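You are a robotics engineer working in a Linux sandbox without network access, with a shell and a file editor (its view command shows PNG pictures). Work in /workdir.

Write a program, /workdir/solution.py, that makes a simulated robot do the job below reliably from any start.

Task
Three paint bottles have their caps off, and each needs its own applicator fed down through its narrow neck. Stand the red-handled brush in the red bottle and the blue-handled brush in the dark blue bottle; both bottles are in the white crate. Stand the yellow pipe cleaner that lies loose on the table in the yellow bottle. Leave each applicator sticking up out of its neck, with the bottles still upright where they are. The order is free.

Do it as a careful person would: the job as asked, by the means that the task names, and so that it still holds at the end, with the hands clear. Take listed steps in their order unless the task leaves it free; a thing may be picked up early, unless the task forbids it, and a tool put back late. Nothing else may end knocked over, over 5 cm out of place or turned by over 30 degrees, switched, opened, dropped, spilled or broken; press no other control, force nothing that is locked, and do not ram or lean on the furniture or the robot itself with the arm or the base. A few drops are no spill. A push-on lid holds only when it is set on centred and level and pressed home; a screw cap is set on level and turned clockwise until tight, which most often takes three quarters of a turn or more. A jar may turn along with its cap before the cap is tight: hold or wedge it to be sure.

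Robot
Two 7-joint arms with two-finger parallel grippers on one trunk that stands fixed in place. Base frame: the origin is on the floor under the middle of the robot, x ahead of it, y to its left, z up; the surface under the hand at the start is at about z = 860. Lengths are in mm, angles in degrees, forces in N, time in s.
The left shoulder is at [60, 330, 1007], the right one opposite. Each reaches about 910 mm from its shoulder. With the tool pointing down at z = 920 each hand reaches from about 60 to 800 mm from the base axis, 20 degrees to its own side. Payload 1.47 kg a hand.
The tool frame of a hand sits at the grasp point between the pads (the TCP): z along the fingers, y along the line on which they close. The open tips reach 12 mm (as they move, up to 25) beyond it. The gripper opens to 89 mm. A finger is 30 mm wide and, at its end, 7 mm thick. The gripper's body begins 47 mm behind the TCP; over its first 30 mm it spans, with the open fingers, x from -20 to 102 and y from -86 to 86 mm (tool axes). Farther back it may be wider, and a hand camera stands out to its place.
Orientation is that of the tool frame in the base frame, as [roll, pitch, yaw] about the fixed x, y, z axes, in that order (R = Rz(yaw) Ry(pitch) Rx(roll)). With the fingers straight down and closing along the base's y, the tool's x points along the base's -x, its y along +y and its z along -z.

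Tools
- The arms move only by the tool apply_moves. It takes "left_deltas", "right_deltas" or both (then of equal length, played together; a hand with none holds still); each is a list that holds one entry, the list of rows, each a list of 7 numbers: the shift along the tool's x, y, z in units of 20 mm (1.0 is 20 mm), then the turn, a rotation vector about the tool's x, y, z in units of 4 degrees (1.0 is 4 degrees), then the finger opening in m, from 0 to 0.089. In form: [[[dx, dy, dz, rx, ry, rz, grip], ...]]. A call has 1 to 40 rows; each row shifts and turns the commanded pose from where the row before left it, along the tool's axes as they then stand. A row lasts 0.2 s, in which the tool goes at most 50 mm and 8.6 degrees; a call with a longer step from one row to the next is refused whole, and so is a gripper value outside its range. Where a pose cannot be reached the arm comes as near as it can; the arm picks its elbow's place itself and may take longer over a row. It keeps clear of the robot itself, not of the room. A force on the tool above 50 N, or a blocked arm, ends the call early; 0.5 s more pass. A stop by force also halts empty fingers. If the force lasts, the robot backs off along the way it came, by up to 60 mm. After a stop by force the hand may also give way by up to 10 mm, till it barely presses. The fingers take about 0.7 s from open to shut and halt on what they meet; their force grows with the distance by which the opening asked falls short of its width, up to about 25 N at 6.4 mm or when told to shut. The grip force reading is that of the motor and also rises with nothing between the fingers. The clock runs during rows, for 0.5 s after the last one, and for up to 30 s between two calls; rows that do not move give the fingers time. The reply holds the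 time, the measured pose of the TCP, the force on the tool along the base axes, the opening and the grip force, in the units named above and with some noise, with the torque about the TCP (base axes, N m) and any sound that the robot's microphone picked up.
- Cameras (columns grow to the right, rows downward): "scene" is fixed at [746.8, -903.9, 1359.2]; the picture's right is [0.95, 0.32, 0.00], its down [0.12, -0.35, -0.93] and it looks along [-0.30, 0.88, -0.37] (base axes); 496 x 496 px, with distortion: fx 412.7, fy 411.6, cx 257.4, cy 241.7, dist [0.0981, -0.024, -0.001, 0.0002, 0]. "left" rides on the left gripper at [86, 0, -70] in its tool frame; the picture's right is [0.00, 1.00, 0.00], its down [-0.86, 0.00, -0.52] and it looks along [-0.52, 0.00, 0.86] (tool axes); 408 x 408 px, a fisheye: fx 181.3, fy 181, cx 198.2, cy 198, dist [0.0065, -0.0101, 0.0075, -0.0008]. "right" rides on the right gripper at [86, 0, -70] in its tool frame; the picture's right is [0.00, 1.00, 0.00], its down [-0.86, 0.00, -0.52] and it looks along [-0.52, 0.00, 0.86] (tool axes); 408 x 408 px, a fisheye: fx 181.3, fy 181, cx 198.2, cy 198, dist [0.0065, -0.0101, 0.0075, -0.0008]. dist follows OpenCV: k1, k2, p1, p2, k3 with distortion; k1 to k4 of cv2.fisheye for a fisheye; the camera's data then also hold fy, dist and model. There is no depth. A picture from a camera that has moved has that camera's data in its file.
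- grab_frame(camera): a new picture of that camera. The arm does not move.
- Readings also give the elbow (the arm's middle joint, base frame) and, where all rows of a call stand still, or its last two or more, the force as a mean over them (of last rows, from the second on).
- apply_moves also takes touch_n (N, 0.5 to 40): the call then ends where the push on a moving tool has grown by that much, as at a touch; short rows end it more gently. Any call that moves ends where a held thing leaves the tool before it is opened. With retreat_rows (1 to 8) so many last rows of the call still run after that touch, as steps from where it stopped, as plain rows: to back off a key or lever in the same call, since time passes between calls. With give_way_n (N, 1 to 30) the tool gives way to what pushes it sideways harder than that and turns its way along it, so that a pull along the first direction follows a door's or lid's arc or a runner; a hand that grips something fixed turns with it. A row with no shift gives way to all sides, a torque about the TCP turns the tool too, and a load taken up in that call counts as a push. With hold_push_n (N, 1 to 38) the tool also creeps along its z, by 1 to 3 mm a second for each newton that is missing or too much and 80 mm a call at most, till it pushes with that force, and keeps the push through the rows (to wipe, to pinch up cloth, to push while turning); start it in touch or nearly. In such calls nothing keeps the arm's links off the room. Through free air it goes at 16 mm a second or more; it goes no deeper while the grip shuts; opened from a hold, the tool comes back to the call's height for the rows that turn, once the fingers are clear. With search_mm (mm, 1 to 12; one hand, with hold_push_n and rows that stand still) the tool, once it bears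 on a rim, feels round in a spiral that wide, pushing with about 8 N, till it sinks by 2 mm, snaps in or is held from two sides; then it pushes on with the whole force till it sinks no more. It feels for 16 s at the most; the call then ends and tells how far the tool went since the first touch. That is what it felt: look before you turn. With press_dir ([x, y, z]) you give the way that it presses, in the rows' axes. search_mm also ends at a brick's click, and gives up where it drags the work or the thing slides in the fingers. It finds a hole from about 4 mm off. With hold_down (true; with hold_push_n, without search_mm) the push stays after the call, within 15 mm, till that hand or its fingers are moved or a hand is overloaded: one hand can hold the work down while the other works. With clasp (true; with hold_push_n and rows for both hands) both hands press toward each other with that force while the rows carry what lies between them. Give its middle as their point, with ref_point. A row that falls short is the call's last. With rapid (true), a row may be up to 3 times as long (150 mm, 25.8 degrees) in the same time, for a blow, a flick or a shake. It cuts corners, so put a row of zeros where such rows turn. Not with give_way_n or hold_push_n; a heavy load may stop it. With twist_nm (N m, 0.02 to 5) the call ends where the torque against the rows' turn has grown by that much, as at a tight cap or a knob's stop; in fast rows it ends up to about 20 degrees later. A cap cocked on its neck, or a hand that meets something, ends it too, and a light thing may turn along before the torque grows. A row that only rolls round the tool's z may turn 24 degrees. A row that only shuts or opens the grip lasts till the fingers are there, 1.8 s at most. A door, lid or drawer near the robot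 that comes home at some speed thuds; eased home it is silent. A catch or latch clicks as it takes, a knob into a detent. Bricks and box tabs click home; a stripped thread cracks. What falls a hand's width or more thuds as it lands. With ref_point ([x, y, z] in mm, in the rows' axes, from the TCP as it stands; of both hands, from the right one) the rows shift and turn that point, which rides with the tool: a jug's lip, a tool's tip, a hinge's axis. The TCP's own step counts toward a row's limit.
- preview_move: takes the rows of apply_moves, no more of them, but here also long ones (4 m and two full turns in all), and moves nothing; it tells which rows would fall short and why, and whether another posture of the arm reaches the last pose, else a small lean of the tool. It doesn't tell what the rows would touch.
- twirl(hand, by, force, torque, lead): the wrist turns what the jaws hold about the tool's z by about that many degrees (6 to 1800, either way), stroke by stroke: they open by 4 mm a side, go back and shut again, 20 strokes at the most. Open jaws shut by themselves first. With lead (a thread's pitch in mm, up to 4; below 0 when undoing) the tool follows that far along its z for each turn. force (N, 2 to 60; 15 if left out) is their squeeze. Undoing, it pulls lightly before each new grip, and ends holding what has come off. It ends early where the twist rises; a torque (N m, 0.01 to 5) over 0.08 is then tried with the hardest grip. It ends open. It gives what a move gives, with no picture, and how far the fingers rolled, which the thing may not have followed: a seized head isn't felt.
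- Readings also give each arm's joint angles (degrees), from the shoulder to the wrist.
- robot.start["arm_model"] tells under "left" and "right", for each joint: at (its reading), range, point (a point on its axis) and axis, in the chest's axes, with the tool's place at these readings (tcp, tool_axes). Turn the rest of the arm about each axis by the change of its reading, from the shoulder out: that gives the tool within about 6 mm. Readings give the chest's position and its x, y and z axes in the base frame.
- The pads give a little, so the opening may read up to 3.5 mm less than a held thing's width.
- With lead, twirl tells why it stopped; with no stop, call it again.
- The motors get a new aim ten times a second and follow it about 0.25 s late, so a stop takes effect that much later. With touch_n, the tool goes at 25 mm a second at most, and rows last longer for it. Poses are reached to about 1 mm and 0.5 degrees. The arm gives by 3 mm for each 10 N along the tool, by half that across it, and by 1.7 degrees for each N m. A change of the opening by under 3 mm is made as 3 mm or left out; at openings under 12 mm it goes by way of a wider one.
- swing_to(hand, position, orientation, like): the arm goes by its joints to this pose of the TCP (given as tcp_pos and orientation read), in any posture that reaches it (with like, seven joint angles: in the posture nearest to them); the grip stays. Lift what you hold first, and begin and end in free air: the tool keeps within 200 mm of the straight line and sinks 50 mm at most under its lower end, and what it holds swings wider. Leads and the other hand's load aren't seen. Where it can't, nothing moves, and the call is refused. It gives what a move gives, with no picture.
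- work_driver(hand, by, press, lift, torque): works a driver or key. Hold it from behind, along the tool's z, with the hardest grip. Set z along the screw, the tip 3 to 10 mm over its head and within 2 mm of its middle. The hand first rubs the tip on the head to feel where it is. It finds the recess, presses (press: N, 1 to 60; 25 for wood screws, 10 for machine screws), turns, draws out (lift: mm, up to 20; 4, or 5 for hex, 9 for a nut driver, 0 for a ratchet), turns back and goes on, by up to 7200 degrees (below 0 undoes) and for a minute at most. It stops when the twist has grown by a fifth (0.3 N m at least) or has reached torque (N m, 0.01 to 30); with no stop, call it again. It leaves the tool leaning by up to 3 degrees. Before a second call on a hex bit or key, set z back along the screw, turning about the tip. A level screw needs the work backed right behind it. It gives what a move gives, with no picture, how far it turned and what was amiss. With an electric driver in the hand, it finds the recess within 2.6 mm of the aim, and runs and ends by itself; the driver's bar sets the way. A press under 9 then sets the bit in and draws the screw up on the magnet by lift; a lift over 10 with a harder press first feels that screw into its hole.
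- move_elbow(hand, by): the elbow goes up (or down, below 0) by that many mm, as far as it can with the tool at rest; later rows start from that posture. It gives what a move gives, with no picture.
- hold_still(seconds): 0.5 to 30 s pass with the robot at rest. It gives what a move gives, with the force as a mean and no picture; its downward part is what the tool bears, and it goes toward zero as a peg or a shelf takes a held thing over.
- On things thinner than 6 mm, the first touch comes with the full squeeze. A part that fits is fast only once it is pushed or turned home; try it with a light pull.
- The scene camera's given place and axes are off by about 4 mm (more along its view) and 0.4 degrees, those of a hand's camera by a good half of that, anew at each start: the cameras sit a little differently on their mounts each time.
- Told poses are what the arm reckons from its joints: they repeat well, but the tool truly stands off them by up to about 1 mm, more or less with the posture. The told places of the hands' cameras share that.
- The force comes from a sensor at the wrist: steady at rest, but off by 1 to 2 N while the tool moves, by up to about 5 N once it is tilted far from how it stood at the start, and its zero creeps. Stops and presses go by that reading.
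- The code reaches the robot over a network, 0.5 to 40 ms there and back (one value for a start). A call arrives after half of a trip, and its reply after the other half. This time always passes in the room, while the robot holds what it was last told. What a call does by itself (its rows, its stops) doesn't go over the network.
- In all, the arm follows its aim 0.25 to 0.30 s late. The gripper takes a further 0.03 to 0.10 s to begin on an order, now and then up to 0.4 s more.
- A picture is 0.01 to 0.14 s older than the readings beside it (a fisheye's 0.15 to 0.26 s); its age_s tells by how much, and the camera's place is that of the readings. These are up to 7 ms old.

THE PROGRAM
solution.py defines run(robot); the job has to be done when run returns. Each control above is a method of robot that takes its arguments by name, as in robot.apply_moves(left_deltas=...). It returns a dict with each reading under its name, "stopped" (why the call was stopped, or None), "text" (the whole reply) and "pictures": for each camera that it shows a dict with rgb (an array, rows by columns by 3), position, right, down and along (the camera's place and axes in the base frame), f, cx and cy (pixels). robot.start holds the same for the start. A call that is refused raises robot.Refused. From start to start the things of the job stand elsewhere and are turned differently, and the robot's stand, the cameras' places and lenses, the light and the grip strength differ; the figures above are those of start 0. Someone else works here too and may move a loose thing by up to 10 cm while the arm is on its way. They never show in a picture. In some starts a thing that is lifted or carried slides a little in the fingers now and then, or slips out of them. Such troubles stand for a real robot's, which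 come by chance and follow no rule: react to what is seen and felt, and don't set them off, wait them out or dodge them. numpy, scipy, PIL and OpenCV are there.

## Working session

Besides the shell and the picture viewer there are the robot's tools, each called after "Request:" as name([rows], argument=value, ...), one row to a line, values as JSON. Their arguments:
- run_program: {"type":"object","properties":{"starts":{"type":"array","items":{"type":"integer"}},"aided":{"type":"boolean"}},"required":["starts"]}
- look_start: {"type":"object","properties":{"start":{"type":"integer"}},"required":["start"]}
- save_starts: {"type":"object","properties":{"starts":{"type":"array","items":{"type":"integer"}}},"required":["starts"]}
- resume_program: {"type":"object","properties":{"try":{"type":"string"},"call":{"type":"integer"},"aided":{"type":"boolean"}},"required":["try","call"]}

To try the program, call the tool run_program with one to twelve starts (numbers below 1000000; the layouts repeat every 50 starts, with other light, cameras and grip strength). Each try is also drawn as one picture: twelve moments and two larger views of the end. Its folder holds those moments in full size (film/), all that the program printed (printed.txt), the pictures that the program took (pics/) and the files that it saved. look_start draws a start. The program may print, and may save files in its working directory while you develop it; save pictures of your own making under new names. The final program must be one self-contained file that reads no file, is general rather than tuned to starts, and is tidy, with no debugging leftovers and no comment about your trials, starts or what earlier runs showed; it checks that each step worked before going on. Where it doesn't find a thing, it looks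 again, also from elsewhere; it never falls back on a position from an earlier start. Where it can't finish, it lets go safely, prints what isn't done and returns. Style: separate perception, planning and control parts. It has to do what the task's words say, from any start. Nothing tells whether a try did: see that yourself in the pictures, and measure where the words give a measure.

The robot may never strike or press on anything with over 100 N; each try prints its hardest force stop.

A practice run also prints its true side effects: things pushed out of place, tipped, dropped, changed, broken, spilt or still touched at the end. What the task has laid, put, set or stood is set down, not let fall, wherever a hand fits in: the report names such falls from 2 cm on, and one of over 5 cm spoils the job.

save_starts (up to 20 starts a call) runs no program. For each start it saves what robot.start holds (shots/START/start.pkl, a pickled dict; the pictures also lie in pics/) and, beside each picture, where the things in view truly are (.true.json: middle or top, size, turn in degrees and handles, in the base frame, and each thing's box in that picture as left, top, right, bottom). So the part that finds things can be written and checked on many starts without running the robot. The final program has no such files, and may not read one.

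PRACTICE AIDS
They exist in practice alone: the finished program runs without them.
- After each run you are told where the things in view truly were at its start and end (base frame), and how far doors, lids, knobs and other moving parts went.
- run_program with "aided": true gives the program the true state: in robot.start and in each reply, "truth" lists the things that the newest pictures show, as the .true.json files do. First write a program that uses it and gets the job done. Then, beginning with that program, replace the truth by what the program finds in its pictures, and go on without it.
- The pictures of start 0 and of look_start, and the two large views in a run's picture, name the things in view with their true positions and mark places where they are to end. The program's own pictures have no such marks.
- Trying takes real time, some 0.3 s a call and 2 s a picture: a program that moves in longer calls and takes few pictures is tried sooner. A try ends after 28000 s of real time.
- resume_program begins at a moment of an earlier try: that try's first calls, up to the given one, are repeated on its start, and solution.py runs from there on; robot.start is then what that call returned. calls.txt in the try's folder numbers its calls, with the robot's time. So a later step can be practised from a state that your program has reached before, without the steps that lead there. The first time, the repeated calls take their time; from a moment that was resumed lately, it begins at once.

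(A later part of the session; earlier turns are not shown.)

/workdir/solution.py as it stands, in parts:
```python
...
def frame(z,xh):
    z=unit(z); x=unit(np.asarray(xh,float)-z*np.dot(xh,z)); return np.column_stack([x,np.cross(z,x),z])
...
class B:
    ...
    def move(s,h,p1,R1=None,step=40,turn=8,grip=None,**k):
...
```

View /workdir/v/a.png

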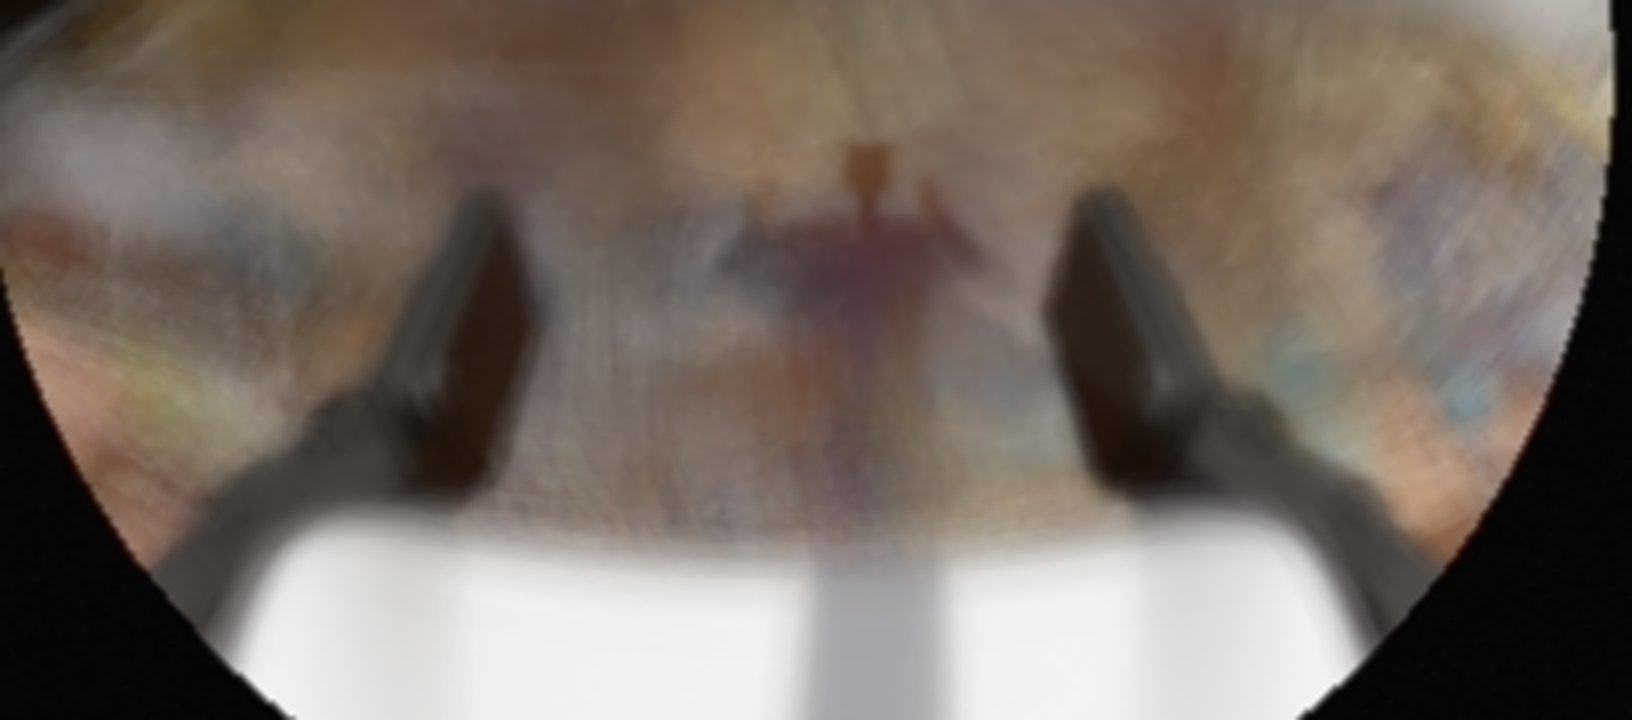

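```bash
cd /workdir; mkdir -p src; cat > src/a_geometry.py <<'E'
"""Stands two brushes and a pipe cleaner in their paint bottles.

Each applicator is pinched off the table by the right hand and handed over in
the air.  The left hand takes it by its upper end and feeds it down the neck,
while the camera of the right hand checks how it sits in the fingers.

Lengths are in mm, angles in degrees, poses are 4 x 4 matrices in the base frame.
"""
from dataclasses import dataclass, replace
from itertools import product

import cv2
import numpy as np
from scipy import ndimage, optimize
from scipy.spatial import cKDTree
from scipy.spatial.transform import Rotation

TABLE = 860.0
UP = np.array([0.0, 0.0, 1.0])

CAMERA_PLACE = np.array([86.0, 0.0, -70.0])  # in the tool frame
CAMERA_AXES = np.array([[0.0, -0.8566, -0.516], [1.0, 0.0, 0.0], [0.0, -0.516, 0.8566]])
FINGER_REACH = 25.0  # of the nearly shut finger tips beyond the TCP

BOTTLE_HEIGHT = 146.0
BOTTLE_DEPTH = 143.0  # from the rim to the floor inside
BOTTLE_RADIUS = 26.0
NECK_RADIUS = 10.5


class Setback(Exception):
    """A step did not work out; the text tells what was seen or felt."""


# ============================================================== geometry

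def unit(vector):
    vector = np.asarray(vector, float)
    return vector / np.linalg.norm(vector, axis=-1, keepdims=True)


def heading(angle):
    return np.array([np.cos(np.radians(angle)), np.sin(np.radians(angle)), 0.0])


def azimuth(vector):
    return np.degrees(np.arctan2(vector[1], vector[0]))


def angle_between(a, b):
    return np.degrees(np.arccos(np.clip(unit(a) @ unit(b), -1, 1)))


def turn(axis, angle):
    return Rotation.from_rotvec(unit(axis) * np.radians(angle)).as_matrix()


def across(vector, axis):
    """The unit vector along the part of `vector` that is square to `axis`."""
    axis = unit(axis)
    return unit(vector - axis * np.dot(vector, axis))


def make_pose(point, axes):
    pose = np.eye(4)
    pose[:3, :3], pose[:3, 3] = axes, point
    return pose


def pointing(point, z, x):
    """The pose at `point` with this z axis and its x axis as near to `x` as can be."""
    z, x = unit(z), across(np.asarray(x, float), z)
    return make_pose(point, np.column_stack([x, np.cross(z, x), z]))


def reaching(point, direction, dip):
    """The tool pose that points `dip` below the horizontal, its camera on the upper side."""
    ahead = heading(direction)
    sin, cos = np.sin(np.radians(dip)), np.cos(np.radians(dip))
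    return pointing(point, cos * ahead - sin * UP, sin * ahead + cos * UP)


def with_camera_at(eye, pose):
    """The pose with the same axes that has its camera at `eye`."""
    return make_pose(eye - pose[:3, :3] @ CAMERA_PLACE, pose[:3, :3])


def shifted(pose, by):
    return make_pose(pose[:3, 3] + by, pose[:3, :3])


def backed_off(pose, by):
    return shifted(pose, -by * pose[:3, 2])


def transform(pose, points):
    return np.asarray(points) @ pose[:3, :3].T + pose[:3, 3]


def gap(a, b):
    """Distance and angle between two poses."""
    angle = Rotation.from_matrix(a[:3, :3].T @ b[:3, :3]).magnitude()
    return np.linalg.norm(a[:3, 3] - b[:3, 3]), np.degrees(angle)


def between(a, b, step, step_angle=8.0):
    """Evenly spaced poses after `a` up to `b`."""
    distance, angle = gap(a, b)
    count = int(max(1, np.ceil(distance / step), np.ceil(angle / step_angle)))
    spin = Rotation.from_matrix(a[:3, :3].T @ b[:3, :3]).as_rotvec()
    return [make_pose(a[:3, 3] + share * (b[:3, 3] - a[:3, 3]),
                      a[:3, :3] @ Rotation.from_rotvec(share * spin).as_matrix())
            for share in np.arange(1, count + 1) / count]


def balls(points, radius):
    """Spheres, as rows of x, y, z and radius."""
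    points = np.reshape(points, (-1, 3))
    return np.column_stack([points, np.broadcast_to(radius, len(points))])


@dataclass(frozen=True)
class Kind:
    """An applicator.  Places along it count from the end that goes into the paint."""
    name: str
    colour: str
    length: float  # of the straight part
    profile: tuple  # places and the radii there
    dyed_from: float  # where the colour begins
    pinch_at: tuple  # best, lowest and highest place for the hand that picks it up
    hold_at: float  # place for the hand that feeds it in
    hook: float = 0.0  # length of the bent upper end

    def radius(self, places):
        return np.interp(places, *self.profile)


BRUSH_PROFILE = ((0, 12, 28, 55, 85, 150, 225), (0.5, 2.8, 3.0, 3.4, 4.7, 3.6, 1.7))
BLUE_BRUSH = Kind("blue brush", "blue", 225.0, BRUSH_PROFILE, 55.0, (100.0, 60.0, 130.0), 192.0)
RED_BRUSH = replace(BLUE_BRUSH, name="red brush", colour="red")
PIPE_CLEANER = Kind("pipe cleaner", "yellow", 151.0, ((0, 151), (2.7, 2.7)), 0.0,
                    (75.0, 20.0, 100.0), 154.0, hook=22.0)


@dataclass(frozen=True)
class Stick:
    """An applicator at some place."""
    kind: Kind
    tip: np.ndarray
    axis: np.ndarray  # from the tip to the upper end
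    bend: np.ndarray = None  # the side to which the hook points

    def at(self, places):
        return self.tip + np.multiply.outer(places, self.axis)

    def place_of(self, point):
        return float((point - self.tip) @ self.axis)

    def moved(self, pose):
        bend = None if self.bend is None else pose[:3, :3] @ self.bend
        return Stick(self.kind, transform(pose, self.tip), pose[:3, :3] @ self.axis, bend)

    def balls(self):
        places = np.arange(0, self.kind.length + self.kind.hook, 8.0)
        return balls(self.at(places), self.kind.radius(places))


def bottle_balls(neck):
    """Spheres that fill the upright bottle whose rim is centred at `neck`."""
    depths = np.arange(38.0, BOTTLE_HEIGHT, 10.0)
    return np.vstack([balls(neck - np.outer(depths, UP), BOTTLE_RADIUS + 1),
                      balls([neck - 5 * UP + 7 * heading(a) for a in range(0, 360, 60)], 6.0)])
E
cat > src/c_planning.py <<'E'


# ============================================================== planning

POLE = balls([[-85.0, 0.0, z] for z in range(760, 1700, 30)], 35.0)


def hand_boxes(opening):
    """Boxes around a hand in its tool frame: their centres and half sizes."""
    spans = np.array([  # least x, most x, half width, least z, most z
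        [-15, 15, opening / 2 + 11, -15, FINGER_REACH],  # fingers
        [-14, 14, opening / 2 + 26, -35, -15],  # knuckles
        [-14, 14, opening / 3 + 56, -85, -35],  # linkage
        [-26, 31, 52, -100, -45],  # body
        [-37, 37, 48, -155, -100],
        [-38, 38, 45, -300, -155],  # flange
        [-57, -25, 19, -119, -82],  # box on the back
        [75, 109, 17, -98, -60],  # camera
        [30, 80, 6, -130, -85]], float)  # camera stalk
    low = np.column_stack([spans[:, 0], -spans[:, 2], spans[:, 3]])
    high = np.column_stack([spans[:, 1], spans[:, 2], spans[:, 4]])
    return (low + high) / 2, (high - low) / 2


def hand_clearance(pose, opening, obstacles):
    """The least distance from the hand to any of the spheres."""
    local = (obstacles[:, :3] - pose[:3, 3]) @ pose[:3, :3]
    near = np.linalg.norm(local + [0, 0, 120], axis=1) < 320
    centres, halves = hand_boxes(opening)
    outside = np.abs(local[near, None] - centres) - halves
    distance = np.linalg.norm(np.maximum(outside, 0), axis=2) + np.minimum(outside.max(axis=2), 0)
    return (distance - obstacles[near, 3:]).min(initial=100.0)


def ball_clearance(spheres, obstacles):
    squares = ((spheres[:, :3] ** 2).sum(1)[:, None] + (obstacles[:, :3] ** 2).sum(1)
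               - 2 * spheres[:, :3] @ obstacles[:, :3].T)
    distance = np.sqrt(np.maximum(squares, 0)) - spheres[:, 3:] - obstacles[:, 3]
    return distance.min(initial=100.0)


class Chain:
    """The kinematics and the shape of one arm."""

    STRAIGHT_ELBOW = 23.0
    LEVER = 200.0  # weighs turns against shifts

    def __init__(self, start, side):
        model = start["arm_model"][side]
        chest = make_pose(start["chest position"], np.transpose(start["chest axes"]))
        self.zero = np.array(model["at"])
        self.low, self.high = np.array(model["range"], float).T
        self.points = transform(chest, model["point"])
        self.axes = unit(model["axis"]) @ chest[:3, :3].T
        self.tool = chest @ pointing(model["tcp"], model["tool_axes"][2], model["tool_axes"][0])
        self.crosses = np.array([np.cross(np.eye(3), axis) for axis in self.axes])
        self.shoulder = self.points[1]
        self.low[3] = self.STRAIGHT_ELBOW + 8

    def forward(self, joints):
        """Tool poses, joint points and joint axes for rows of joint angles."""
        angles = np.radians(np.atleast_2d(joints) - self.zero)[..., None, None]
        turns = np.eye(3) + np.sin(angles) * self.crosses + (1 - np.cos(angles)) * (self.crosses @ self.crosses)
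        links = np.tile(np.eye(4), (len(angles), 7, 1, 1))
        links[..., :3, :3] = turns
        links[..., :3, 3] = self.points - np.einsum("njab,jb->nja", turns, self.points)
        for joint in range(1, 7):
            links[:, joint] = links[:, joint - 1] @ links[:, joint]
        points = np.einsum("njab,jb->nja", links[..., :3, :3], self.points) + links[..., :3, 3]
        axes = np.einsum("njab,jb->nja", links[..., :3, :3], self.axes)
        return links[:, 6] @ self.tool, points, axes

    def solve(self, goal, joints, steps, tidy=0):
        """Damped least squares toward `goal`; the first `tidy` steps also raise the elbow."""
        joints = np.array(np.atleast_2d(joints), float)
        for step in range(steps + 1):
            tools, points, axes = self.forward(joints)
            spin = Rotation.from_matrix(goal[:3, :3] @ tools[:, :3, :3].transpose(0, 2, 1)).as_rotvec()
            error = np.hstack([goal[:3, 3] - tools[:, :3, 3], self.LEVER * spin])
            miss = np.linalg.norm(error, axis=1)
            if step == steps or (step >= tidy and miss.max() < 0.3):
                return joints, miss
            moves = np.concatenate([np.cross(axes, tools[:, None, :3, 3] - points), self.LEVER * axes], axis=2)
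            inverse = moves @ np.linalg.inv(moves.transpose(0, 2, 1) @ moves + 60 * np.eye(6))
            error *= np.minimum(1, 90 / np.maximum(miss, 1e-9))[:, None]
            change = np.zeros_like(joints)
            if step < tidy:
                change = np.radians(np.clip(joints, self.low + 30, self.high - 30) - joints) * 0.3
                change[:, 2] -= 0.3 * np.radians(joints[:, 2])
                error -= np.einsum("nja,nj->na", moves, change)
            change += np.einsum("nja,na->nj", inverse, error)
            change *= np.minimum(1, 0.5 / np.abs(change).max(axis=1, keepdims=True).clip(1e-9))
            joints = np.clip(joints + np.degrees(change), self.low, self.high)

    def slack(self, joints):
        """How far the joints are from the nearest end of their ranges."""
        return np.minimum(joints - self.low, self.high - joints).min(axis=-1)

    def awkwardness(self, joints):
        """Grows as the elbow leaves its place on top and as joints near their limits."""
        _, points, _ = self.forward(joints)
        line = unit(points[:, 5] - self.shoulder)
        elbow = points[:, 3] - self.shoulder
        elbow = unit(elbow - line * (elbow * line).sum(1, keepdims=True))
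        outward = unit(np.cross(UP, line))
        swivel = np.degrees(np.arcsin(np.abs((elbow * outward).sum(1))))
        swivel = np.where(elbow[:, 2] < -0.2, 180 - swivel, swivel)
        return 0.5 * swivel + 2 * np.maximum(25 - self.slack(joints), 0) + 0.5 * np.maximum(np.abs(joints[:, 2]) - 60, 0)

    def postures(self, goal, now):
        """Distinct joint angles that reach `goal`, each with a cost, the best first."""
        base = self.axes[0, 2] * (azimuth(goal[:3, 3] - 200 * goal[:3, 2] - self.shoulder))
        seeds = [now] + [[base, -10, 0, 110, roll, pitch, spin]
                         for (roll, pitch), spin in product(((0, 70), (-90, 60), (90, 60), (0, -30)), (-110, 0, 110))]
        joints, miss = self.solve(goal, seeds, 45, tidy=30)
        joints = joints[(miss < 1) & (self.slack(joints) > 3)]
        if not len(joints):
            return []
        costs = self.awkwardness(joints) + 0.06 * np.abs(joints - now).sum(axis=1)
        found = []
        for index in np.argsort(costs):
            if all(np.abs(joints[index] - other).max() > 15 for _, other in found):
                found.append((costs[index], joints[index]))
        return found

    def track(self, joints, poses):
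        """The joint angles along a path of poses, or None where the arm cannot follow it."""
        path = []
        for pose in poses:
            (joints,), (miss,) = self.solve(pose, joints, 8)
            if miss > 1 or self.slack(joints) < 2:
                return None
            path.append(joints)
        return np.array(path)

    def link_balls(self, joints):
        """Spheres around the arm from the upper arm to the wrist."""
        (tool,), (points,), (axes,) = self.forward(joints)
        elbow, wrist = points[3], points[5]
        knee = wrist + axes[4] * ((elbow - wrist) @ axes[4])
        head = tool[:3, 3] + tool[:3, 2] * ((wrist - tool[:3, 3]) @ tool[:3, 2])
        return np.vstack([balls(np.linspace(self.shoulder, points[2], 6), 70.0),
                          balls([elbow, knee], 66.0),
                          balls(np.linspace(knee, wrist, 9)[1:-1], 58.0),
                          balls([wrist + offset * axes[5] for offset in (-45, 0, 45)], 47.0),
                          balls([(wrist + head) / 2], 46.0)])

    def body_balls(self, joints):
        """Spheres around the whole arm with its hand, as the other arm has to see it."""
        (tool,), _, _ = self.forward(joints)
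        hand = np.array([[0, 0, 5, 28], [0, 0, -25, 34], [0, 35, -65, 36], [0, -35, -65, 36], [0, 0, -100, 58],
                         [0, 0, -150, 48], [0, 0, -200, 45], [0, 0, -255, 45], [92, 0, -80, 24]], float)
        column = balls(self.shoulder - np.outer(np.arange(0, 260, 30), UP), 55.0)
        return np.vstack([self.link_balls(joints), column, balls(transform(tool, hand[:, :3]), hand[:, 3])])

    def clearance(self, path, opening, obstacles, load=None):
        """The least distance of arm, hand and load from the obstacles along a joint path."""
        least = 100.0
        for joints, tool in zip(np.atleast_2d(path), self.forward(path)[0]):
            spheres = self.link_balls(joints)
            if load is not None:
                spheres = np.vstack([spheres, load.moved(tool).balls()])
            least = min(least, ball_clearance(spheres, obstacles), hand_clearance(tool, opening, obstacles),
                        (spheres[:, 2] - spheres[:, 3]).min() - TABLE)
        return least


@dataclass
class Freedom:
    """What one arm may do just now."""
    chain: Chain
    joints: np.ndarray
    obstacles: np.ndarray
    opening: float
    load: Stick = None  # in the tool frame

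    def clearance(self, path, loaded=True):
        return self.chain.clearance(path, self.opening, self.obstacles, self.load if loaded else None)

    def posture(self, pose, then=(), margin=15.0):
        """Cost and angles of the best clear posture for `pose` from which the path `then` is clear too."""
        if min(hand_clearance(p, self.opening, self.obstacles) for p in (pose, *then)) < margin:
            return None
        options = []
        for cost, joints in self.chain.postures(pose, self.joints)[:3]:
            path = self.chain.track(joints, (pose, *then))
            room = -1 if path is None else self.clearance(path, loaded=False)
            if room >= margin:
                options.append((cost + max(35 - room, 0) + max(12 - self.chain.slack(path).min(), 0), joints))
        return min(options, key=lambda option: option[0], default=None)

    def best(self, candidates, margin=15.0):
        """Of (penalty, pose, path after it), the index and posture of the one that costs least."""
        best = (np.inf, None, None)
        for index in np.argsort([candidate[0] for candidate in candidates], kind="stable"):
            penalty, pose, then = candidates[index]
            if penalty + 15 > best[0]:
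                break
            found = self.posture(pose, then, margin)
            if found and found[0] + penalty < best[0]:
                best = (found[0] + penalty, index, found[1])
        return best[1:]

    def swing_is_clear(self, first, last, margin):
        path = np.linspace(first, last, int(np.abs(last - first).max() / 5) + 2)
        points = self.chain.forward(path)[0][:, :3, 3]
        chord = np.linspace(points[0], points[-1], 30)
        strays = np.linalg.norm(points[:, None] - chord, axis=2).min(axis=1).max() > 185
        sinks = points[:, 2].min() < min(points[0, 2], points[-1, 2]) - 42
        return not strays and not sinks and self.clearance(path) >= margin

    def route(self, goal):
        """Postures to swing through, ending with `goal`, or None."""
        now = self.joints
        margin = min(20.0, self.clearance([now, goal]) - 2)
        if self.swing_is_clear(now, goal, margin):
            return [goal]
        first, middle, last = self.chain.forward([now, (now + goal) / 2, goal])[0]
        inward = unit((self.chain.shoulder - middle[:3, 3]) * [1, 1, 0])
        for lift, pull in ((0, 0), (70, 0), (70, 100), (140, 0), (140, 150), (220, 100)):
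            (via,), _ = self.chain.solve(shifted(middle, lift * UP + pull * inward), (now + goal) / 2, 12)
            (leave,), _ = self.chain.solve(shifted(first, lift * UP), now, 12)
            (enter,), _ = self.chain.solve(shifted(last, lift * UP), goal, 12)
            for stops in ([via, goal], [leave, goal], [enter, goal], [leave, via, enter, goal]):
                if all(self.swing_is_clear(a, b, margin) for a, b in zip([now] + stops, stops)):
                    return stops
        return None


PINCH_OPENING = 24.0
CARRY_HEIGHT = TABLE + 225.0  # of the TCP, with the finger tips over the bottles
STATION = np.array([430.0, 0.0, TABLE + 200.0])  # of the tip while it changes hands
HOLD_ANGLE = 60.0  # between the feeding tool and the applicator
HOLD_DEPTH = 11.0  # of the applicator in the feeding fingers, beyond the TCP
HOVER = 20.0  # of the tip over the neck


def pinch_pose(stick, place, camera_side):
    """The tool pose, straight down with the finger tips on the table, around a lying stick."""
    point = stick.at(place)
    return pointing([point[0], point[1], TABLE + FINGER_REACH], -UP, camera_side * stick.axis)


def rising(pose, height=CARRY_HEIGHT):
    return shifted(pose, (height - pose[2, 3]) * UP)


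def plan_pinch(freedom, stick, places, margin):
    """The best clear pinch at one of these places, and the posture for coming down to it."""
    candidates, poses = [], []
    for place, side in product(places, (1, -1)):
        pose = pinch_pose(stick, place, side)
        way_down = between(rising(pose), pose, 40)
        room = min(hand_clearance(p, freedom.opening, freedom.obstacles) for p in way_down)
        if room >= margin:
            penalty = 0.4 * abs(place - stick.kind.pinch_at[0]) + 3 * max(25 - room, 0)
            candidates.append((penalty, rising(pose), way_down))
            poses.append(pose)
    index, joints = freedom.best(candidates, margin)
    return None if index is None else (poses[index], joints)


def upright_pose(load, tip, direction, lean=0.0):
    """The tool pose that holds `load` with its tip at `tip`, the fingers toward `direction`.

    `lean` tilts the upper end back toward the arm.
    """
    ahead = heading(direction)
    axis = np.cos(np.radians(lean)) * UP - np.sin(np.radians(lean)) * ahead
    return pointing(tip, axis, ahead) @ np.linalg.inv(pointing(load.tip, load.axis, UP))


def hold_pose(stick, direction):
    """The pose in which the feeding hand, coming toward `direction`, grips the upper end."""
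    ahead = across(heading(direction), stick.axis)
    sin, cos = np.sin(np.radians(HOLD_ANGLE)), np.cos(np.radians(HOLD_ANGLE))
    z = sin * ahead - cos * stick.axis
    return pointing(stick.at(stick.kind.hold_at) - HOLD_DEPTH * z, z, stick.axis)


def feed_pose(load, neck, direction, lean, depth):
    """The tool pose with the tip `depth` down the neck; the lean fades so that it misses the wall."""
    lean = min(lean, np.degrees(np.arctan2(10.0, max(depth, 1.0))))
    pose = upright_pose(load, neck, direction, lean)
    return shifted(pose, -depth * pose[:3, :3] @ load.axis)


def feed_path(load, neck, direction, lean, first, last, step):
    depths = np.linspace(first, last, int(np.ceil(abs(last - first) / step)) + 1)[1:]
    return [feed_pose(load, neck, direction, lean, depth) for depth in depths]


def deepest_feed(load):
    """How deep the tip can go before it meets the floor or the fingers meet the rim."""
    corners = np.array([[x, 0, FINGER_REACH] for x in (-15, 15)])
    return min(BOTTLE_DEPTH, ((corners - load.tip) @ load.axis).min() - 3.0)


def plan_feed(freedom, neck):
    """Direction, lean and posture for feeding the load into this neck."""
    straight = azimuth(neck - freedom.chain.shoulder)
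    ways = list(product((0, 15, -15, 35, -35, 60, -60), (0, 6, 12, 17)))
    depth = deepest_feed(freedom.load)
    candidates = [(0.4 * abs(swerve) + 0.7 * lean,
                   feed_pose(freedom.load, neck, straight + swerve, lean, -HOVER),
                   feed_path(freedom.load, neck, straight + swerve, lean, -HOVER, depth, 35))
                  for swerve, lean in ways]
    index, joints = freedom.best(candidates, margin=8.0)
    return None if index is None else (straight + ways[index][0], ways[index][1], joints)


def plan_look(freedom, target, eyes, dips, aim=0.0):
    """The best of the (penalty, camera place) for a view of `target`: tool pose and posture."""
    candidates = []
    for (penalty, eye), dip in product(eyes, dips):
        straight = azimuth(eye - freedom.chain.shoulder)
        sight = unit(target - eye)
        for swerve in (0, 25, -25, 50, -50):
            pose = reaching(eye, straight + swerve, dip)
            roll = np.degrees(np.arctan2(-sight @ pose[:3, 1], np.hypot(sight @ pose[:3, 0], sight @ pose[:3, 2])))
            for share in (0.0, 0.6):
                rolled = with_camera_at(eye, make_pose(eye, pose[:3, :3] @ turn(UP, share * roll)))
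                right, down, along = sight @ rolled[:3, :3] @ CAMERA_AXES
                off = np.degrees(np.hypot(np.arctan2(right, along), np.arctan2(-down, along) - np.radians(aim)))
                if off < 28:
                    candidates.append((penalty + 0.15 * abs(swerve) + 0.6 * off + 0.1 * abs(share * roll), rolled, ()))
    index, joints = freedom.best(candidates, margin=20.0)
    return None if index is None else (candidates[index][1], joints)
E
cat > src/d_control.py <<'E'


# ============================================================== control

class Arm:
    """Moves one arm and keeps its latest readings."""

    def __init__(self, robot, side):
        self.robot, self.side = robot, side
        self.chain = Chain(robot.start, side)
        self.reading = robot.start
        self.asked_opening = self.opening
        self.mount_error = np.zeros(3)  # of the camera, in the tool frame
        self.load = None  # the stick in the fingers, in the tool frame

    @property
    def pose(self):
        angles = self.reading[self.side + "_orientation"]
        return make_pose(self.reading[self.side + "_tcp_pos"],
                         Rotation.from_euler("xyz", angles, degrees=True).as_matrix())

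    @property
    def joints(self):
        return np.array(self.reading[self.side + "_joint angles"])

    @property
    def opening(self):
        return self.reading[self.side + "_opening"]

    def rows(self, poses):
        rows, last = [], self.pose
        for pose in poses:
            step = np.linalg.inv(last) @ pose
            spin = Rotation.from_matrix(step[:3, :3]).as_rotvec(degrees=True)
            rows.append([*map(float, step[:3, 3] / 20), *map(float, spin / 4), self.asked_opening / 1000])
            last = pose
        return rows

    def follow(self, poses, **options):
        """Goes through closely spaced poses; tells why it stopped early, or None."""
        for first in range(0, len(poses), 40):
            rows = self.rows(poses[first:first + 40])
            self.reading = self.robot.apply_moves(**{self.side + "_deltas": [rows]}, **options)
            if self.reading["stopped"]:
                return self.reading["stopped"]
        return None

    def line(self, pose, step=35.0):
        """Goes straight to `pose` through free air."""
        stopped = self.follow(between(self.pose, pose, step))
        self.expect(pose, stopped)

    def settle(self, pose):
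        """Takes out what is left of the error after a longer move."""
        distance, angle = gap(self.pose, pose)
        if distance > 0.7 or angle > 0.3:
            self.line(pose, 10.0)

    def feel(self, poses, force):
        """Follows the poses; tells whether a touch ended the move."""
        return self.follow(poses, touch_n=force) is not None

    def swing(self, joints, pose=None):
        if pose is None:
            pose = self.chain.forward(joints)[0][0]
        angles = Rotation.from_matrix(pose[:3, :3]).as_euler("xyz", degrees=True)
        try:
            self.reading = self.robot.swing_to(hand=self.side, position=pose[:3, 3].tolist(),
                                               orientation=angles.tolist(), like=joints.tolist())
        except self.robot.Refused as refusal:
            raise Setback(f"the {self.side} arm would not swing: {refusal}") from None
        self.expect(pose, self.reading["stopped"])

    def expect(self, pose, stopped):
        distance, angle = gap(self.pose, pose)
        if stopped or distance > 8 or angle > 4:
            raise Setback(f"the {self.side} hand ended {distance:.0f} mm and {angle:.0f} degrees off its aim"
                          + (f" ({stopped})" if stopped else ""))

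    def jaws(self, opening):
        self.asked_opening = opening
        self.follow([self.pose])

    def look(self):
        picture = self.robot.grab_frame(camera=self.side)["pictures"][self.side]
        return View(picture, self.pose, self.opening, self.mount_error)
E
cat > src/b_perception.py <<'E'


# ============================================================== perception

class View:
    """A picture of a hand's fisheye camera, with the camera's place."""

    def __init__(self, picture, tool, opening, mount_error):
        self.rgb = picture["rgb"]
        self.tool, self.opening = tool, opening
        self.told_place = np.array(picture["position"], float)
        self.eye = self.told_place + tool[:3, :3] @ mount_error
        self.axes = np.column_stack([picture["right"], picture["down"], picture["along"]])
        self.focal = np.array([picture["f"], picture["fy"]])
        self.centre = np.array([picture["cx"], picture["cy"]])
        self.lens = np.r_[np.array(picture["dist"])[::-1], 1.0]

    def pixels(self, points):
        local = (np.asarray(points) - self.eye) @ self.axes
        radius = np.hypot(local[..., 0], local[..., 1]) + 1e-9
        angle = np.arctan2(radius, local[..., 2])
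        scale = angle * np.polyval(self.lens, angle ** 2) / radius
        return local[..., :2] * scale[..., None] * self.focal + self.centre
E
cat > dev/hook.py <<'E'


# ---- development recorder
import pickle as _pickle, time as _time, traceback as _tb
class _Rec:
    def __init__(s, robot):
        s._r = robot; s.start = robot.start; s.Refused = robot.Refused; s.log = []; s.truth = robot.start.get('truth')
    def __getattr__(s, name):
        f = getattr(s._r, name)
        def call(**k):
            who = [fr.name for fr in _tb.extract_stack()[:-1] if fr.filename.endswith('solution.py')]
            try: r = f(**k)
            except s.Refused as e:
                s.log.append((name, k, str(e), who)); print('  refused', name, e); raise
            s.log.append((name, k, r, who))
            if 'truth' in r: s.truth = r['truth']
            if name in ('apply_moves', 'swing_to'):
                for h in ('left', 'right'):
                    if k.get('hand') == h or h + '_deltas' in k:
                        extra = [l for l in r['text'].split('\n') if 'sound' in l or 'heard' in l]
                        print(f"  #{len(s.log)} {r['time']:.0f}s {name[:5]} {'/'.join(w for w in who[2:] if w not in ('follow',))} {h[0]}", r[h + '_tcp_pos'], 'q', [int(x) for x in r[h + '_joint angles']], 'F', r[h + '_ft_force'], 'w', r[h + '_opening'], (r['stopped'] or '')[:90], *extra)
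            elif name == 'grab_frame':
                print(f"  #{len(s.log)} pic {k['camera']} {'/'.join(who[2:])}")
            return r
        return call
_run = run
def run(robot):
    rec = _Rec(robot); t = _time.process_time()
    try: _run(rec)
    finally:
        _pickle.dump((robot.start, rec.log), open('log.pkl', 'wb'))
        print('cpu', round(_time.process_time() - t, 1))
        print('\n' * 3 + '.' * 1500)
E
cat > dev/aided_job.py <<'E'


def truth_of(robot, seen={}):
    for t in robot.truth or []:
        seen[(t['name'], round(t.get('centre', t.get('top'))[0] / 30), round(t.get('centre', t.get('top'))[1] / 30)) if t['name'] in ('art brush','pipe cleaner') else t['name']] = t
    return list(seen.values())

class Job:
    def __init__(s, robot):
        s.robot = robot; s.left = Arm(robot, 'left'); s.right = Arm(robot, 'right'); s.things = {}
    def freedom(s, arm, opening=None, skip=(), other=True):
        o = s.right if arm is s.left else s.left
        obs = [POLE] + [v for k, v in s.things.items() if k not in skip] + ([o.chain.body_balls(o.joints)] if other else [])
        return Freedom(arm.chain, arm.joints, np.vstack(obs), arm.asked_opening if opening is None else opening, arm.load)
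    def travel(s, arm, pose, joints=None, **k):
        f = s.freedom(arm, **k)
        if joints is None:
            joints = f.posture(pose)[1]
        stops = f.route(joints)
        if stops is None: raise Setback('no route')
        for q in stops[:-1]: arm.swing(q)
        arm.swing(joints, pose)
        print('     planned', joints.round().astype(int).tolist())
    def park(s, arm):
        y = 1 if arm is s.left else -1
        s.travel(arm, reaching([330, 470 * y, 1200], 20 * y, 75))
    def survey(s):
        for i, (x, y) in enumerate(((380, 60), (450, 0), (380, -60), (520, 0))):
            for arm, side in ((s.left, 1), (s.right, -1)):
                pose = with_camera_at(np.array([x, y + 160 * side, 1200.]), reaching(np.zeros(3), -20 * side, 75))
                s.travel(arm, pose) if i == 0 else arm.line(pose)
                arm.look(); truth_of(s.robot)
    def look_neck(s, arm, neck):
        back = unit((arm.chain.shoulder - neck) * [1, 1, 0]); side = np.cross(UP, back)
        for off in (70 * back + 55 * side, 70 * back - 55 * side, 10 * back):
            r = plan_look(s.freedom(arm), neck, [(d, neck + off + d * back + 175 * UP) for d in (0, 25, 50)], (30, 45, 60), aim=5)
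            s.travel(arm, *r); arm.look()
        print([t['name'] for t in s.robot.truth])
    def do(s, stick, neck):
        kind = stick.kind; L, R = s.left, s.right
        s.look_neck(L, neck); s.park(L)
        R.jaws(PINCH_OPENING)
        pose, q = plan_pinch(s.freedom(R, skip=[kind.name]), stick, np.arange(kind.pinch_at[1], kind.pinch_at[2] + 1, 10), 5)
        s.travel(R, rising(pose), q); R.look()
        R.line(shifted(pose, 18 * UP)); R.look()
        R.line(shifted(pose, 4 * UP), 7); print('touch', R.feel(between(R.pose, shifted(pose, -3 * UP), 1.0), 3))
        R.line(shifted(R.pose, 0.5 * UP)); R.jaws(0)
        R.load = stick.moved(np.linalg.inv(R.pose)); del s.things[kind.name]
        R.line(rising(R.pose)); R.look()
        dr, dl = (78, -78) if kind.hook else (65, -60)
        s.travel(R, upright_pose(R.load, STATION, dr)); R.look()
        held = R.load.moved(R.pose)
        L.jaws(34)
        for a in (dr + 180 - 75, dr + 180 - 50):
            eye = held.at(170.) - 150 * heading(a + 90 + 0) * 0 + 150 * heading(a - 180 + 0) * -1 * -1 * 0
        for direction in (dr - 105, dr - 135):
            s.travel(L, with_camera_at(held.at(200.) - 170 * heading(direction), reaching(np.zeros(3), direction, 10))); L.look()
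        hp = hold_pose(held, dl)
        s.travel(L, backed_off(hp, 70)); L.look()
        L.line(hp, 20); L.settle(hp); L.look(); R.look()
        L.jaws(0); L.load = held.moved(np.linalg.inv(L.pose)); R.jaws(40); R.load = None
        print('left force', L.reading['left_ft_force'], R.reading['left_ft_force'])
        R.line(backed_off(R.pose, 90)); R.look(); L.look()
        s.park(R)
        direction, lean, q = plan_feed(s.freedom(L, skip=[kind.colour]), neck)
        print('feed', direction, lean)
        hover = feed_pose(L.load, neck, direction, lean, -HOVER)
        s.travel(L, shifted(hover, 30 * UP), L.chain.track(q, [shifted(hover, 30 * UP)])[0]) if L.chain.track(q, [shifted(hover, 30 * UP)]) is not None else s.travel(L, hover, q)
        L.line(hover); L.settle(hover)
        f = s.freedom(R); depth = deepest_feed(L.load)
        f.obstacles = np.vstack([f.obstacles, L.load.moved(hover).balls()] + [L.chain.body_balls(j) for j in L.chain.track(L.joints, feed_path(L.load, neck, direction, lean, -HOVER, depth, 60))])
        eyes = [(0.5 * abs(abs(a) - 90) + 0.2 * (r - 150), neck + r * heading(direction + 180 + a) + 185 * UP) for a in (55, 70, 90, 110, -70, -90) for r in (150, 190)]
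        s.travel(R, *plan_look(f, neck + 70 * UP, eyes, (15, 28), aim=15)); R.look(); L.look()
        print('touch', L.feel(feed_path(L.load, neck, direction, lean, -HOVER, 25, 2.5), 2.5)); R.look()
        print('touch', L.feel(feed_path(L.load, neck, direction, lean, 25, depth - 10, 5), 2.5))
        print('touch', L.feel(feed_path(L.load, neck, direction, lean, depth - 10, depth + 8, 1), 2.5))
        print('depth', (neck - L.load.moved(L.pose).tip).round(1), depth); R.look()
        L.jaws(55); L.load = None; R.look()
        L.line(backed_off(L.pose, 90), 15); L.look(); R.look()
        print([t for t in s.robot.truth if t['name'] in ('art brush', 'paint bottle') or t['name'] == 'pipe cleaner' and t['centre'][0] < 620])
        s.things[kind.name + ' in'] = balls(neck + np.outer(np.arange(0, 90 if not kind.hook else 25, 10), UP), 22)
        s.park(R)

def run(robot):
    j = Job(robot); j.survey(); T = truth_of(robot)
    by = lambda n: [t for t in T if t['name'] == n]
    red = np.array(by('paint red')[0]['top']) + 142 * UP
    necks = {'red': red, 'blue': red + [48, 37, 0], 'yellow': np.array(by('paint yellow')[0]['top']) + 142 * UP}
    j.things = {c: bottle_balls(n) for c, n in necks.items()}
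    j.things['bowls'] = balls([red * [1, 1, 0] + [-257, -240, z] for z in (880, 900, 915)], 47)
    j.things['cups'] = balls([red * [1, 1, 0] + [-110, -61, z] for z in range(880, 1010, 20)], 38)
    sticks = {}
    for t in by('art brush'):
        ax = -heading(t['yaw']); c = np.array(t['centre'])
        v = [View(e[2]['pictures'][e[1]['camera']], np.eye(4), 0, np.zeros(3)) for e in robot.log if e[0] == 'grab_frame']
        sc = 0
        for w in v:
            px = w.pixels(c + np.outer(np.arange(-40, 60, 5), ax)).round().astype(int).clip(0, 407); col = w.rgb[px[:, 1], px[:, 0]].astype(float).mean(0); sc += col[0] - col[2]
        sticks[sc] = (c - 112.5 * ax, ax)
    ks = sorted(sticks)
    S = [Stick(BLUE_BRUSH, *sticks[ks[0]]), Stick(RED_BRUSH, *sticks[ks[-1]])]
    c = np.array([t for t in by('pipe cleaner') if t['centre'][0] < 600][0]['centre'])
    S.append(Stick(PIPE_CLEANER, np.array([c[0] + 83.5, c[1] + 2, 863.]), heading(180)))
    for st in S: j.things[st.kind.name] = st.balls()
    j.park(j.right)
    j.travel(j.left, with_camera_at(np.array([700, 100, 1240.]), reaching(np.zeros(3), -18, 35))); j.left.look()
    for st in S:
        j.do(st, necks[st.kind.colour])
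    j.park(j.left)
E
cat src/a_*.py src/b_*.py src/c_*.py src/d_*.py dev/aided_job.py dev/hook.py > solution.py; python3 - <<'E'
import pickle,time,numpy as np
import solution as S
d=pickle.load(open('shots/2/start.pkl','rb'))
for h in ('left','right'):
    c=S.Chain(d,h); q=np.array(d[h+'_joint angles'])
    print(c.forward(q)[0][0][:3,3],d[h+'_tcp_pos'])
c=S.Chain(d,'left'); print(c.forward([34.8,-18.3,-17.8,146.4,-7.4,51.1,22.6])[0][0].round(2))
t=time.time()
for p in (S.reaching([400,230,900],0,90),S.reaching([880,24,1060],-20,25),S.reaching([430,0,1250],-70,30),S.reaching([194,-27,1030],-70,30)):
    print([(round(a),b.round().tolist()) for a,b in c.postures(p,np.array(d['left_joint angles']))])
print(time.time()-t)
E
```

```text
[ 363.32033653  147.99478234 1134.79288111] [363.3, 148.0, 1135.5]
[ 362.6856616  -148.59061014 1095.71609696] [362.2, -148.6, 1096.4]
[[ 1.0000e+00  0.0000e+00  1.0000e-02  3.9985e+02]
 [ 0.0000e+00 -1.0000e+00  0.0000e+00  2.2950e+02]
 [ 1.0000e-02 -0.0000e+00 -1.0000e+00  8.9981e+02]
 [ 0.0000e+00  0.0000e+00  0.0000e+00  1.0000e+00]]
[(19, [17.0, -17.0, -0.0, 146.0, -0.0, 51.0, 16.0])]
[(31, [21.0, 55.0, -0.0, 54.0, -2.0, 6.0, 2.0]), (34, [25.0, 55.0, -8.0, 53.0, 16.0, 7.0, -9.0]), (36, [16.0, 55.0, 7.0, 53.0, -18.0, 7.0, 13.0]), (48, [34.0, 58.0, -25.0, 50.0, 46.0, 11.0, -26.0])]
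[(15, [31.0, -26.0, -0.0, 121.0, 51.0, 45.0, -63.0]), (18, [49.0, -28.0, -13.0, 122.0, 41.0, 39.0, -57.0]), (33, [86.0, -38.0, -39.0, 124.0, 4.0, 31.0, -32.0]), (38, [18.0, -1.0, -0.0, 87.0, -128.0, -60.0, 115.0]), (59, [116.0, -62.0, -51.0, 121.0, -48.0, 43.0, 4.0])]
[(36, [74.0, -42.0, 14.0, 160.0, 113.0, -8.0, -98.0]), (43, [93.0, -42.0, 1.0, 166.0, 87.0, -20.0, -74.0]), (44, [67.0, -41.0, -16.0, 159.0, -116.0, -8.0, 99.0]), (50, [45.0, -41.0, -1.0, 165.0, -87.0, -21.0, 72.0]), (56, [77.0, -45.0, 13.0, 169.0, 73.0, -9.0, -57.0]), (61, [64.0, -45.0, -15.0, 170.0, -70.0, -9.0, 52.0]), (65, [70.0, -49.0, -0.0, 177.0, 2.0, -8.0, -3.0])]
0.05461001396179199
```

Request:
run_program(starts=[2], aided=true)

```text
start 2: the program crashed; ended at 40 s after 38 calls; force stops 0; side effects: brush blue is still touched; picture: runs/006_start2/film.png
truly, at the start (base frame, mm): art brush middle [369.0, 37.0, 865.0], turned 18.0 degrees; paint red top [800.0, 87.0, 871.0], turned 180.0 degrees; art brush middle [276.0, 136.0, 865.0], turned 173.0 degrees; paint blue top [848.0, 124.0, 871.0], turned 180.0 degrees; pipe cleaner middle [226.0, -172.0, 855.0], turned 90.0 degrees; paint yellow top [363.0, -183.0, 864.0], turned 62.0 degrees; paint bottle middle [363.0, -183.0, 933.0], turned 62.0 degrees; paint bowl middle [543.0, -153.0, 918.0], turned 180.0 degrees; paint bowl middle [543.0, -153.0, 910.0], turned 180.0 degrees; paint bowl middle [543.0, -153.0, 903.0], turned 180.0 degrees; paint bowl middle [543.0, -153.0, 895.0], turned 180.0 degrees; paint bowl middle [543.0, -153.0, 888.0], turned 180.0 degrees; left snap tab of the clear bead box middle [488.0, -313.0, 890.0], turned to -0.0 degrees (shut 0.0, open 60.0); scribbled scrap middle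 [474.0, 209.0, 860.0], turned -152.0 degrees; mixing pot middle [500.0, 345.0, 890.0], turned 180.0 degrees; craft feather middle [667.0, -160.0, 931.0], turned 147.0 degrees
truly, at the end (base frame, mm): art brush middle [369.0, 37.0, 865.0], turned 18.0 degrees; art brush middle [276.0, 137.0, 1064.0], turned 173.0 degrees; paint blue top [848.0, 124.0, 871.0], turned 180.0 degrees; pipe cleaner middle [226.0, -172.0, 855.0], turned 90.0 degrees; paint yellow top [363.0, -183.0, 864.0], turned 62.0 degrees; scribbled scrap middle [474.0, 209.0, 860.0], turned -152.0 degrees; mixing pot middle [500.0, 345.0, 890.0], turned 180.0 degrees; paint bottle middle [363.0, -183.0, 933.0], turned 62.0 degrees; wooden plaque middle [510.0, 560.0, 864.0], turned 180.0 degrees; wooden stirrer middle [550.0, 490.0, 861.0], turned 176.0 degrees; rubber stamp middle [490.0, 680.0, 899.0], turned -102.0 degrees; foil dish middle [624.0, 137.0, 872.0], turned 180.0 degrees; glue stick cap middle [490.0, 780.0, 943.0], turned -90.0 degrees; paint pot middle [605.0, 312.0, 890.0], turned 180.0 degrees; paint bowl middle [543.0, -153.0, 918.0], turned 180.0 degrees; paint bowl middle [543.0, -153.0, 910.0], turned 180.0 degrees
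truly, parts that move: left snap tab of the clear bead box turns from 0 (shut) to 60 (open) degrees: -0 at the start, -0 to -0 on the way, -0 at the end; right snap tab of the clear bead box turns from 0 (shut) to 60 (open) degrees: -0 at the start, -0 to -0 on the way, -0 at the end; clear bead box lid turns from 0 (shut) to 100 (open) degrees: -0 at the start, -0 to -0 on the way, -0 at the end
0.4] w 9.2 
  #37 pic right do/look
  refused swing_to it found no way there; nothing moved
cpu 0.5



............................................................................................................................................................................................................................................................................................................................................................................................................................................................................................................................................................................................................................................................................................................................................................................................................................................................................................................................................................................................................................................................................................................................................................................................................................................................................................................................................................................................................................................................................................................................................................
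Traceback (most recent call last):
  File "solution.py", line 747, in run
    try: _run(rec)
         ~~~~^^^^^
  File "solution.py", line 717, in run
    j.do(st, necks[st.kind.colour])
    ~~~~^^^^^^^^^^^^^^^^^^^^^^^^^^^
  File "solution.py", line 660, in do
    s.travel(R, upright_pose(R.load, STATION, dr)); R.look()
    ~~~~~~~~^^^^^^^^^^^^^^^^^^^^^^^^^^^^^^^^^^^^^^
  File "solution.py", line 631, in travel
    arm.swing(joints, pose)
    ~~~~~~~~~^^^^^^^^^^^^^^
  File "solution.py", line 594, in swing
    raise Setback(f"the {self.side} arm would not swing: {refusal}") from None
<run_path>.Setback: the right arm would not swing: it found no way there; nothing moved
```

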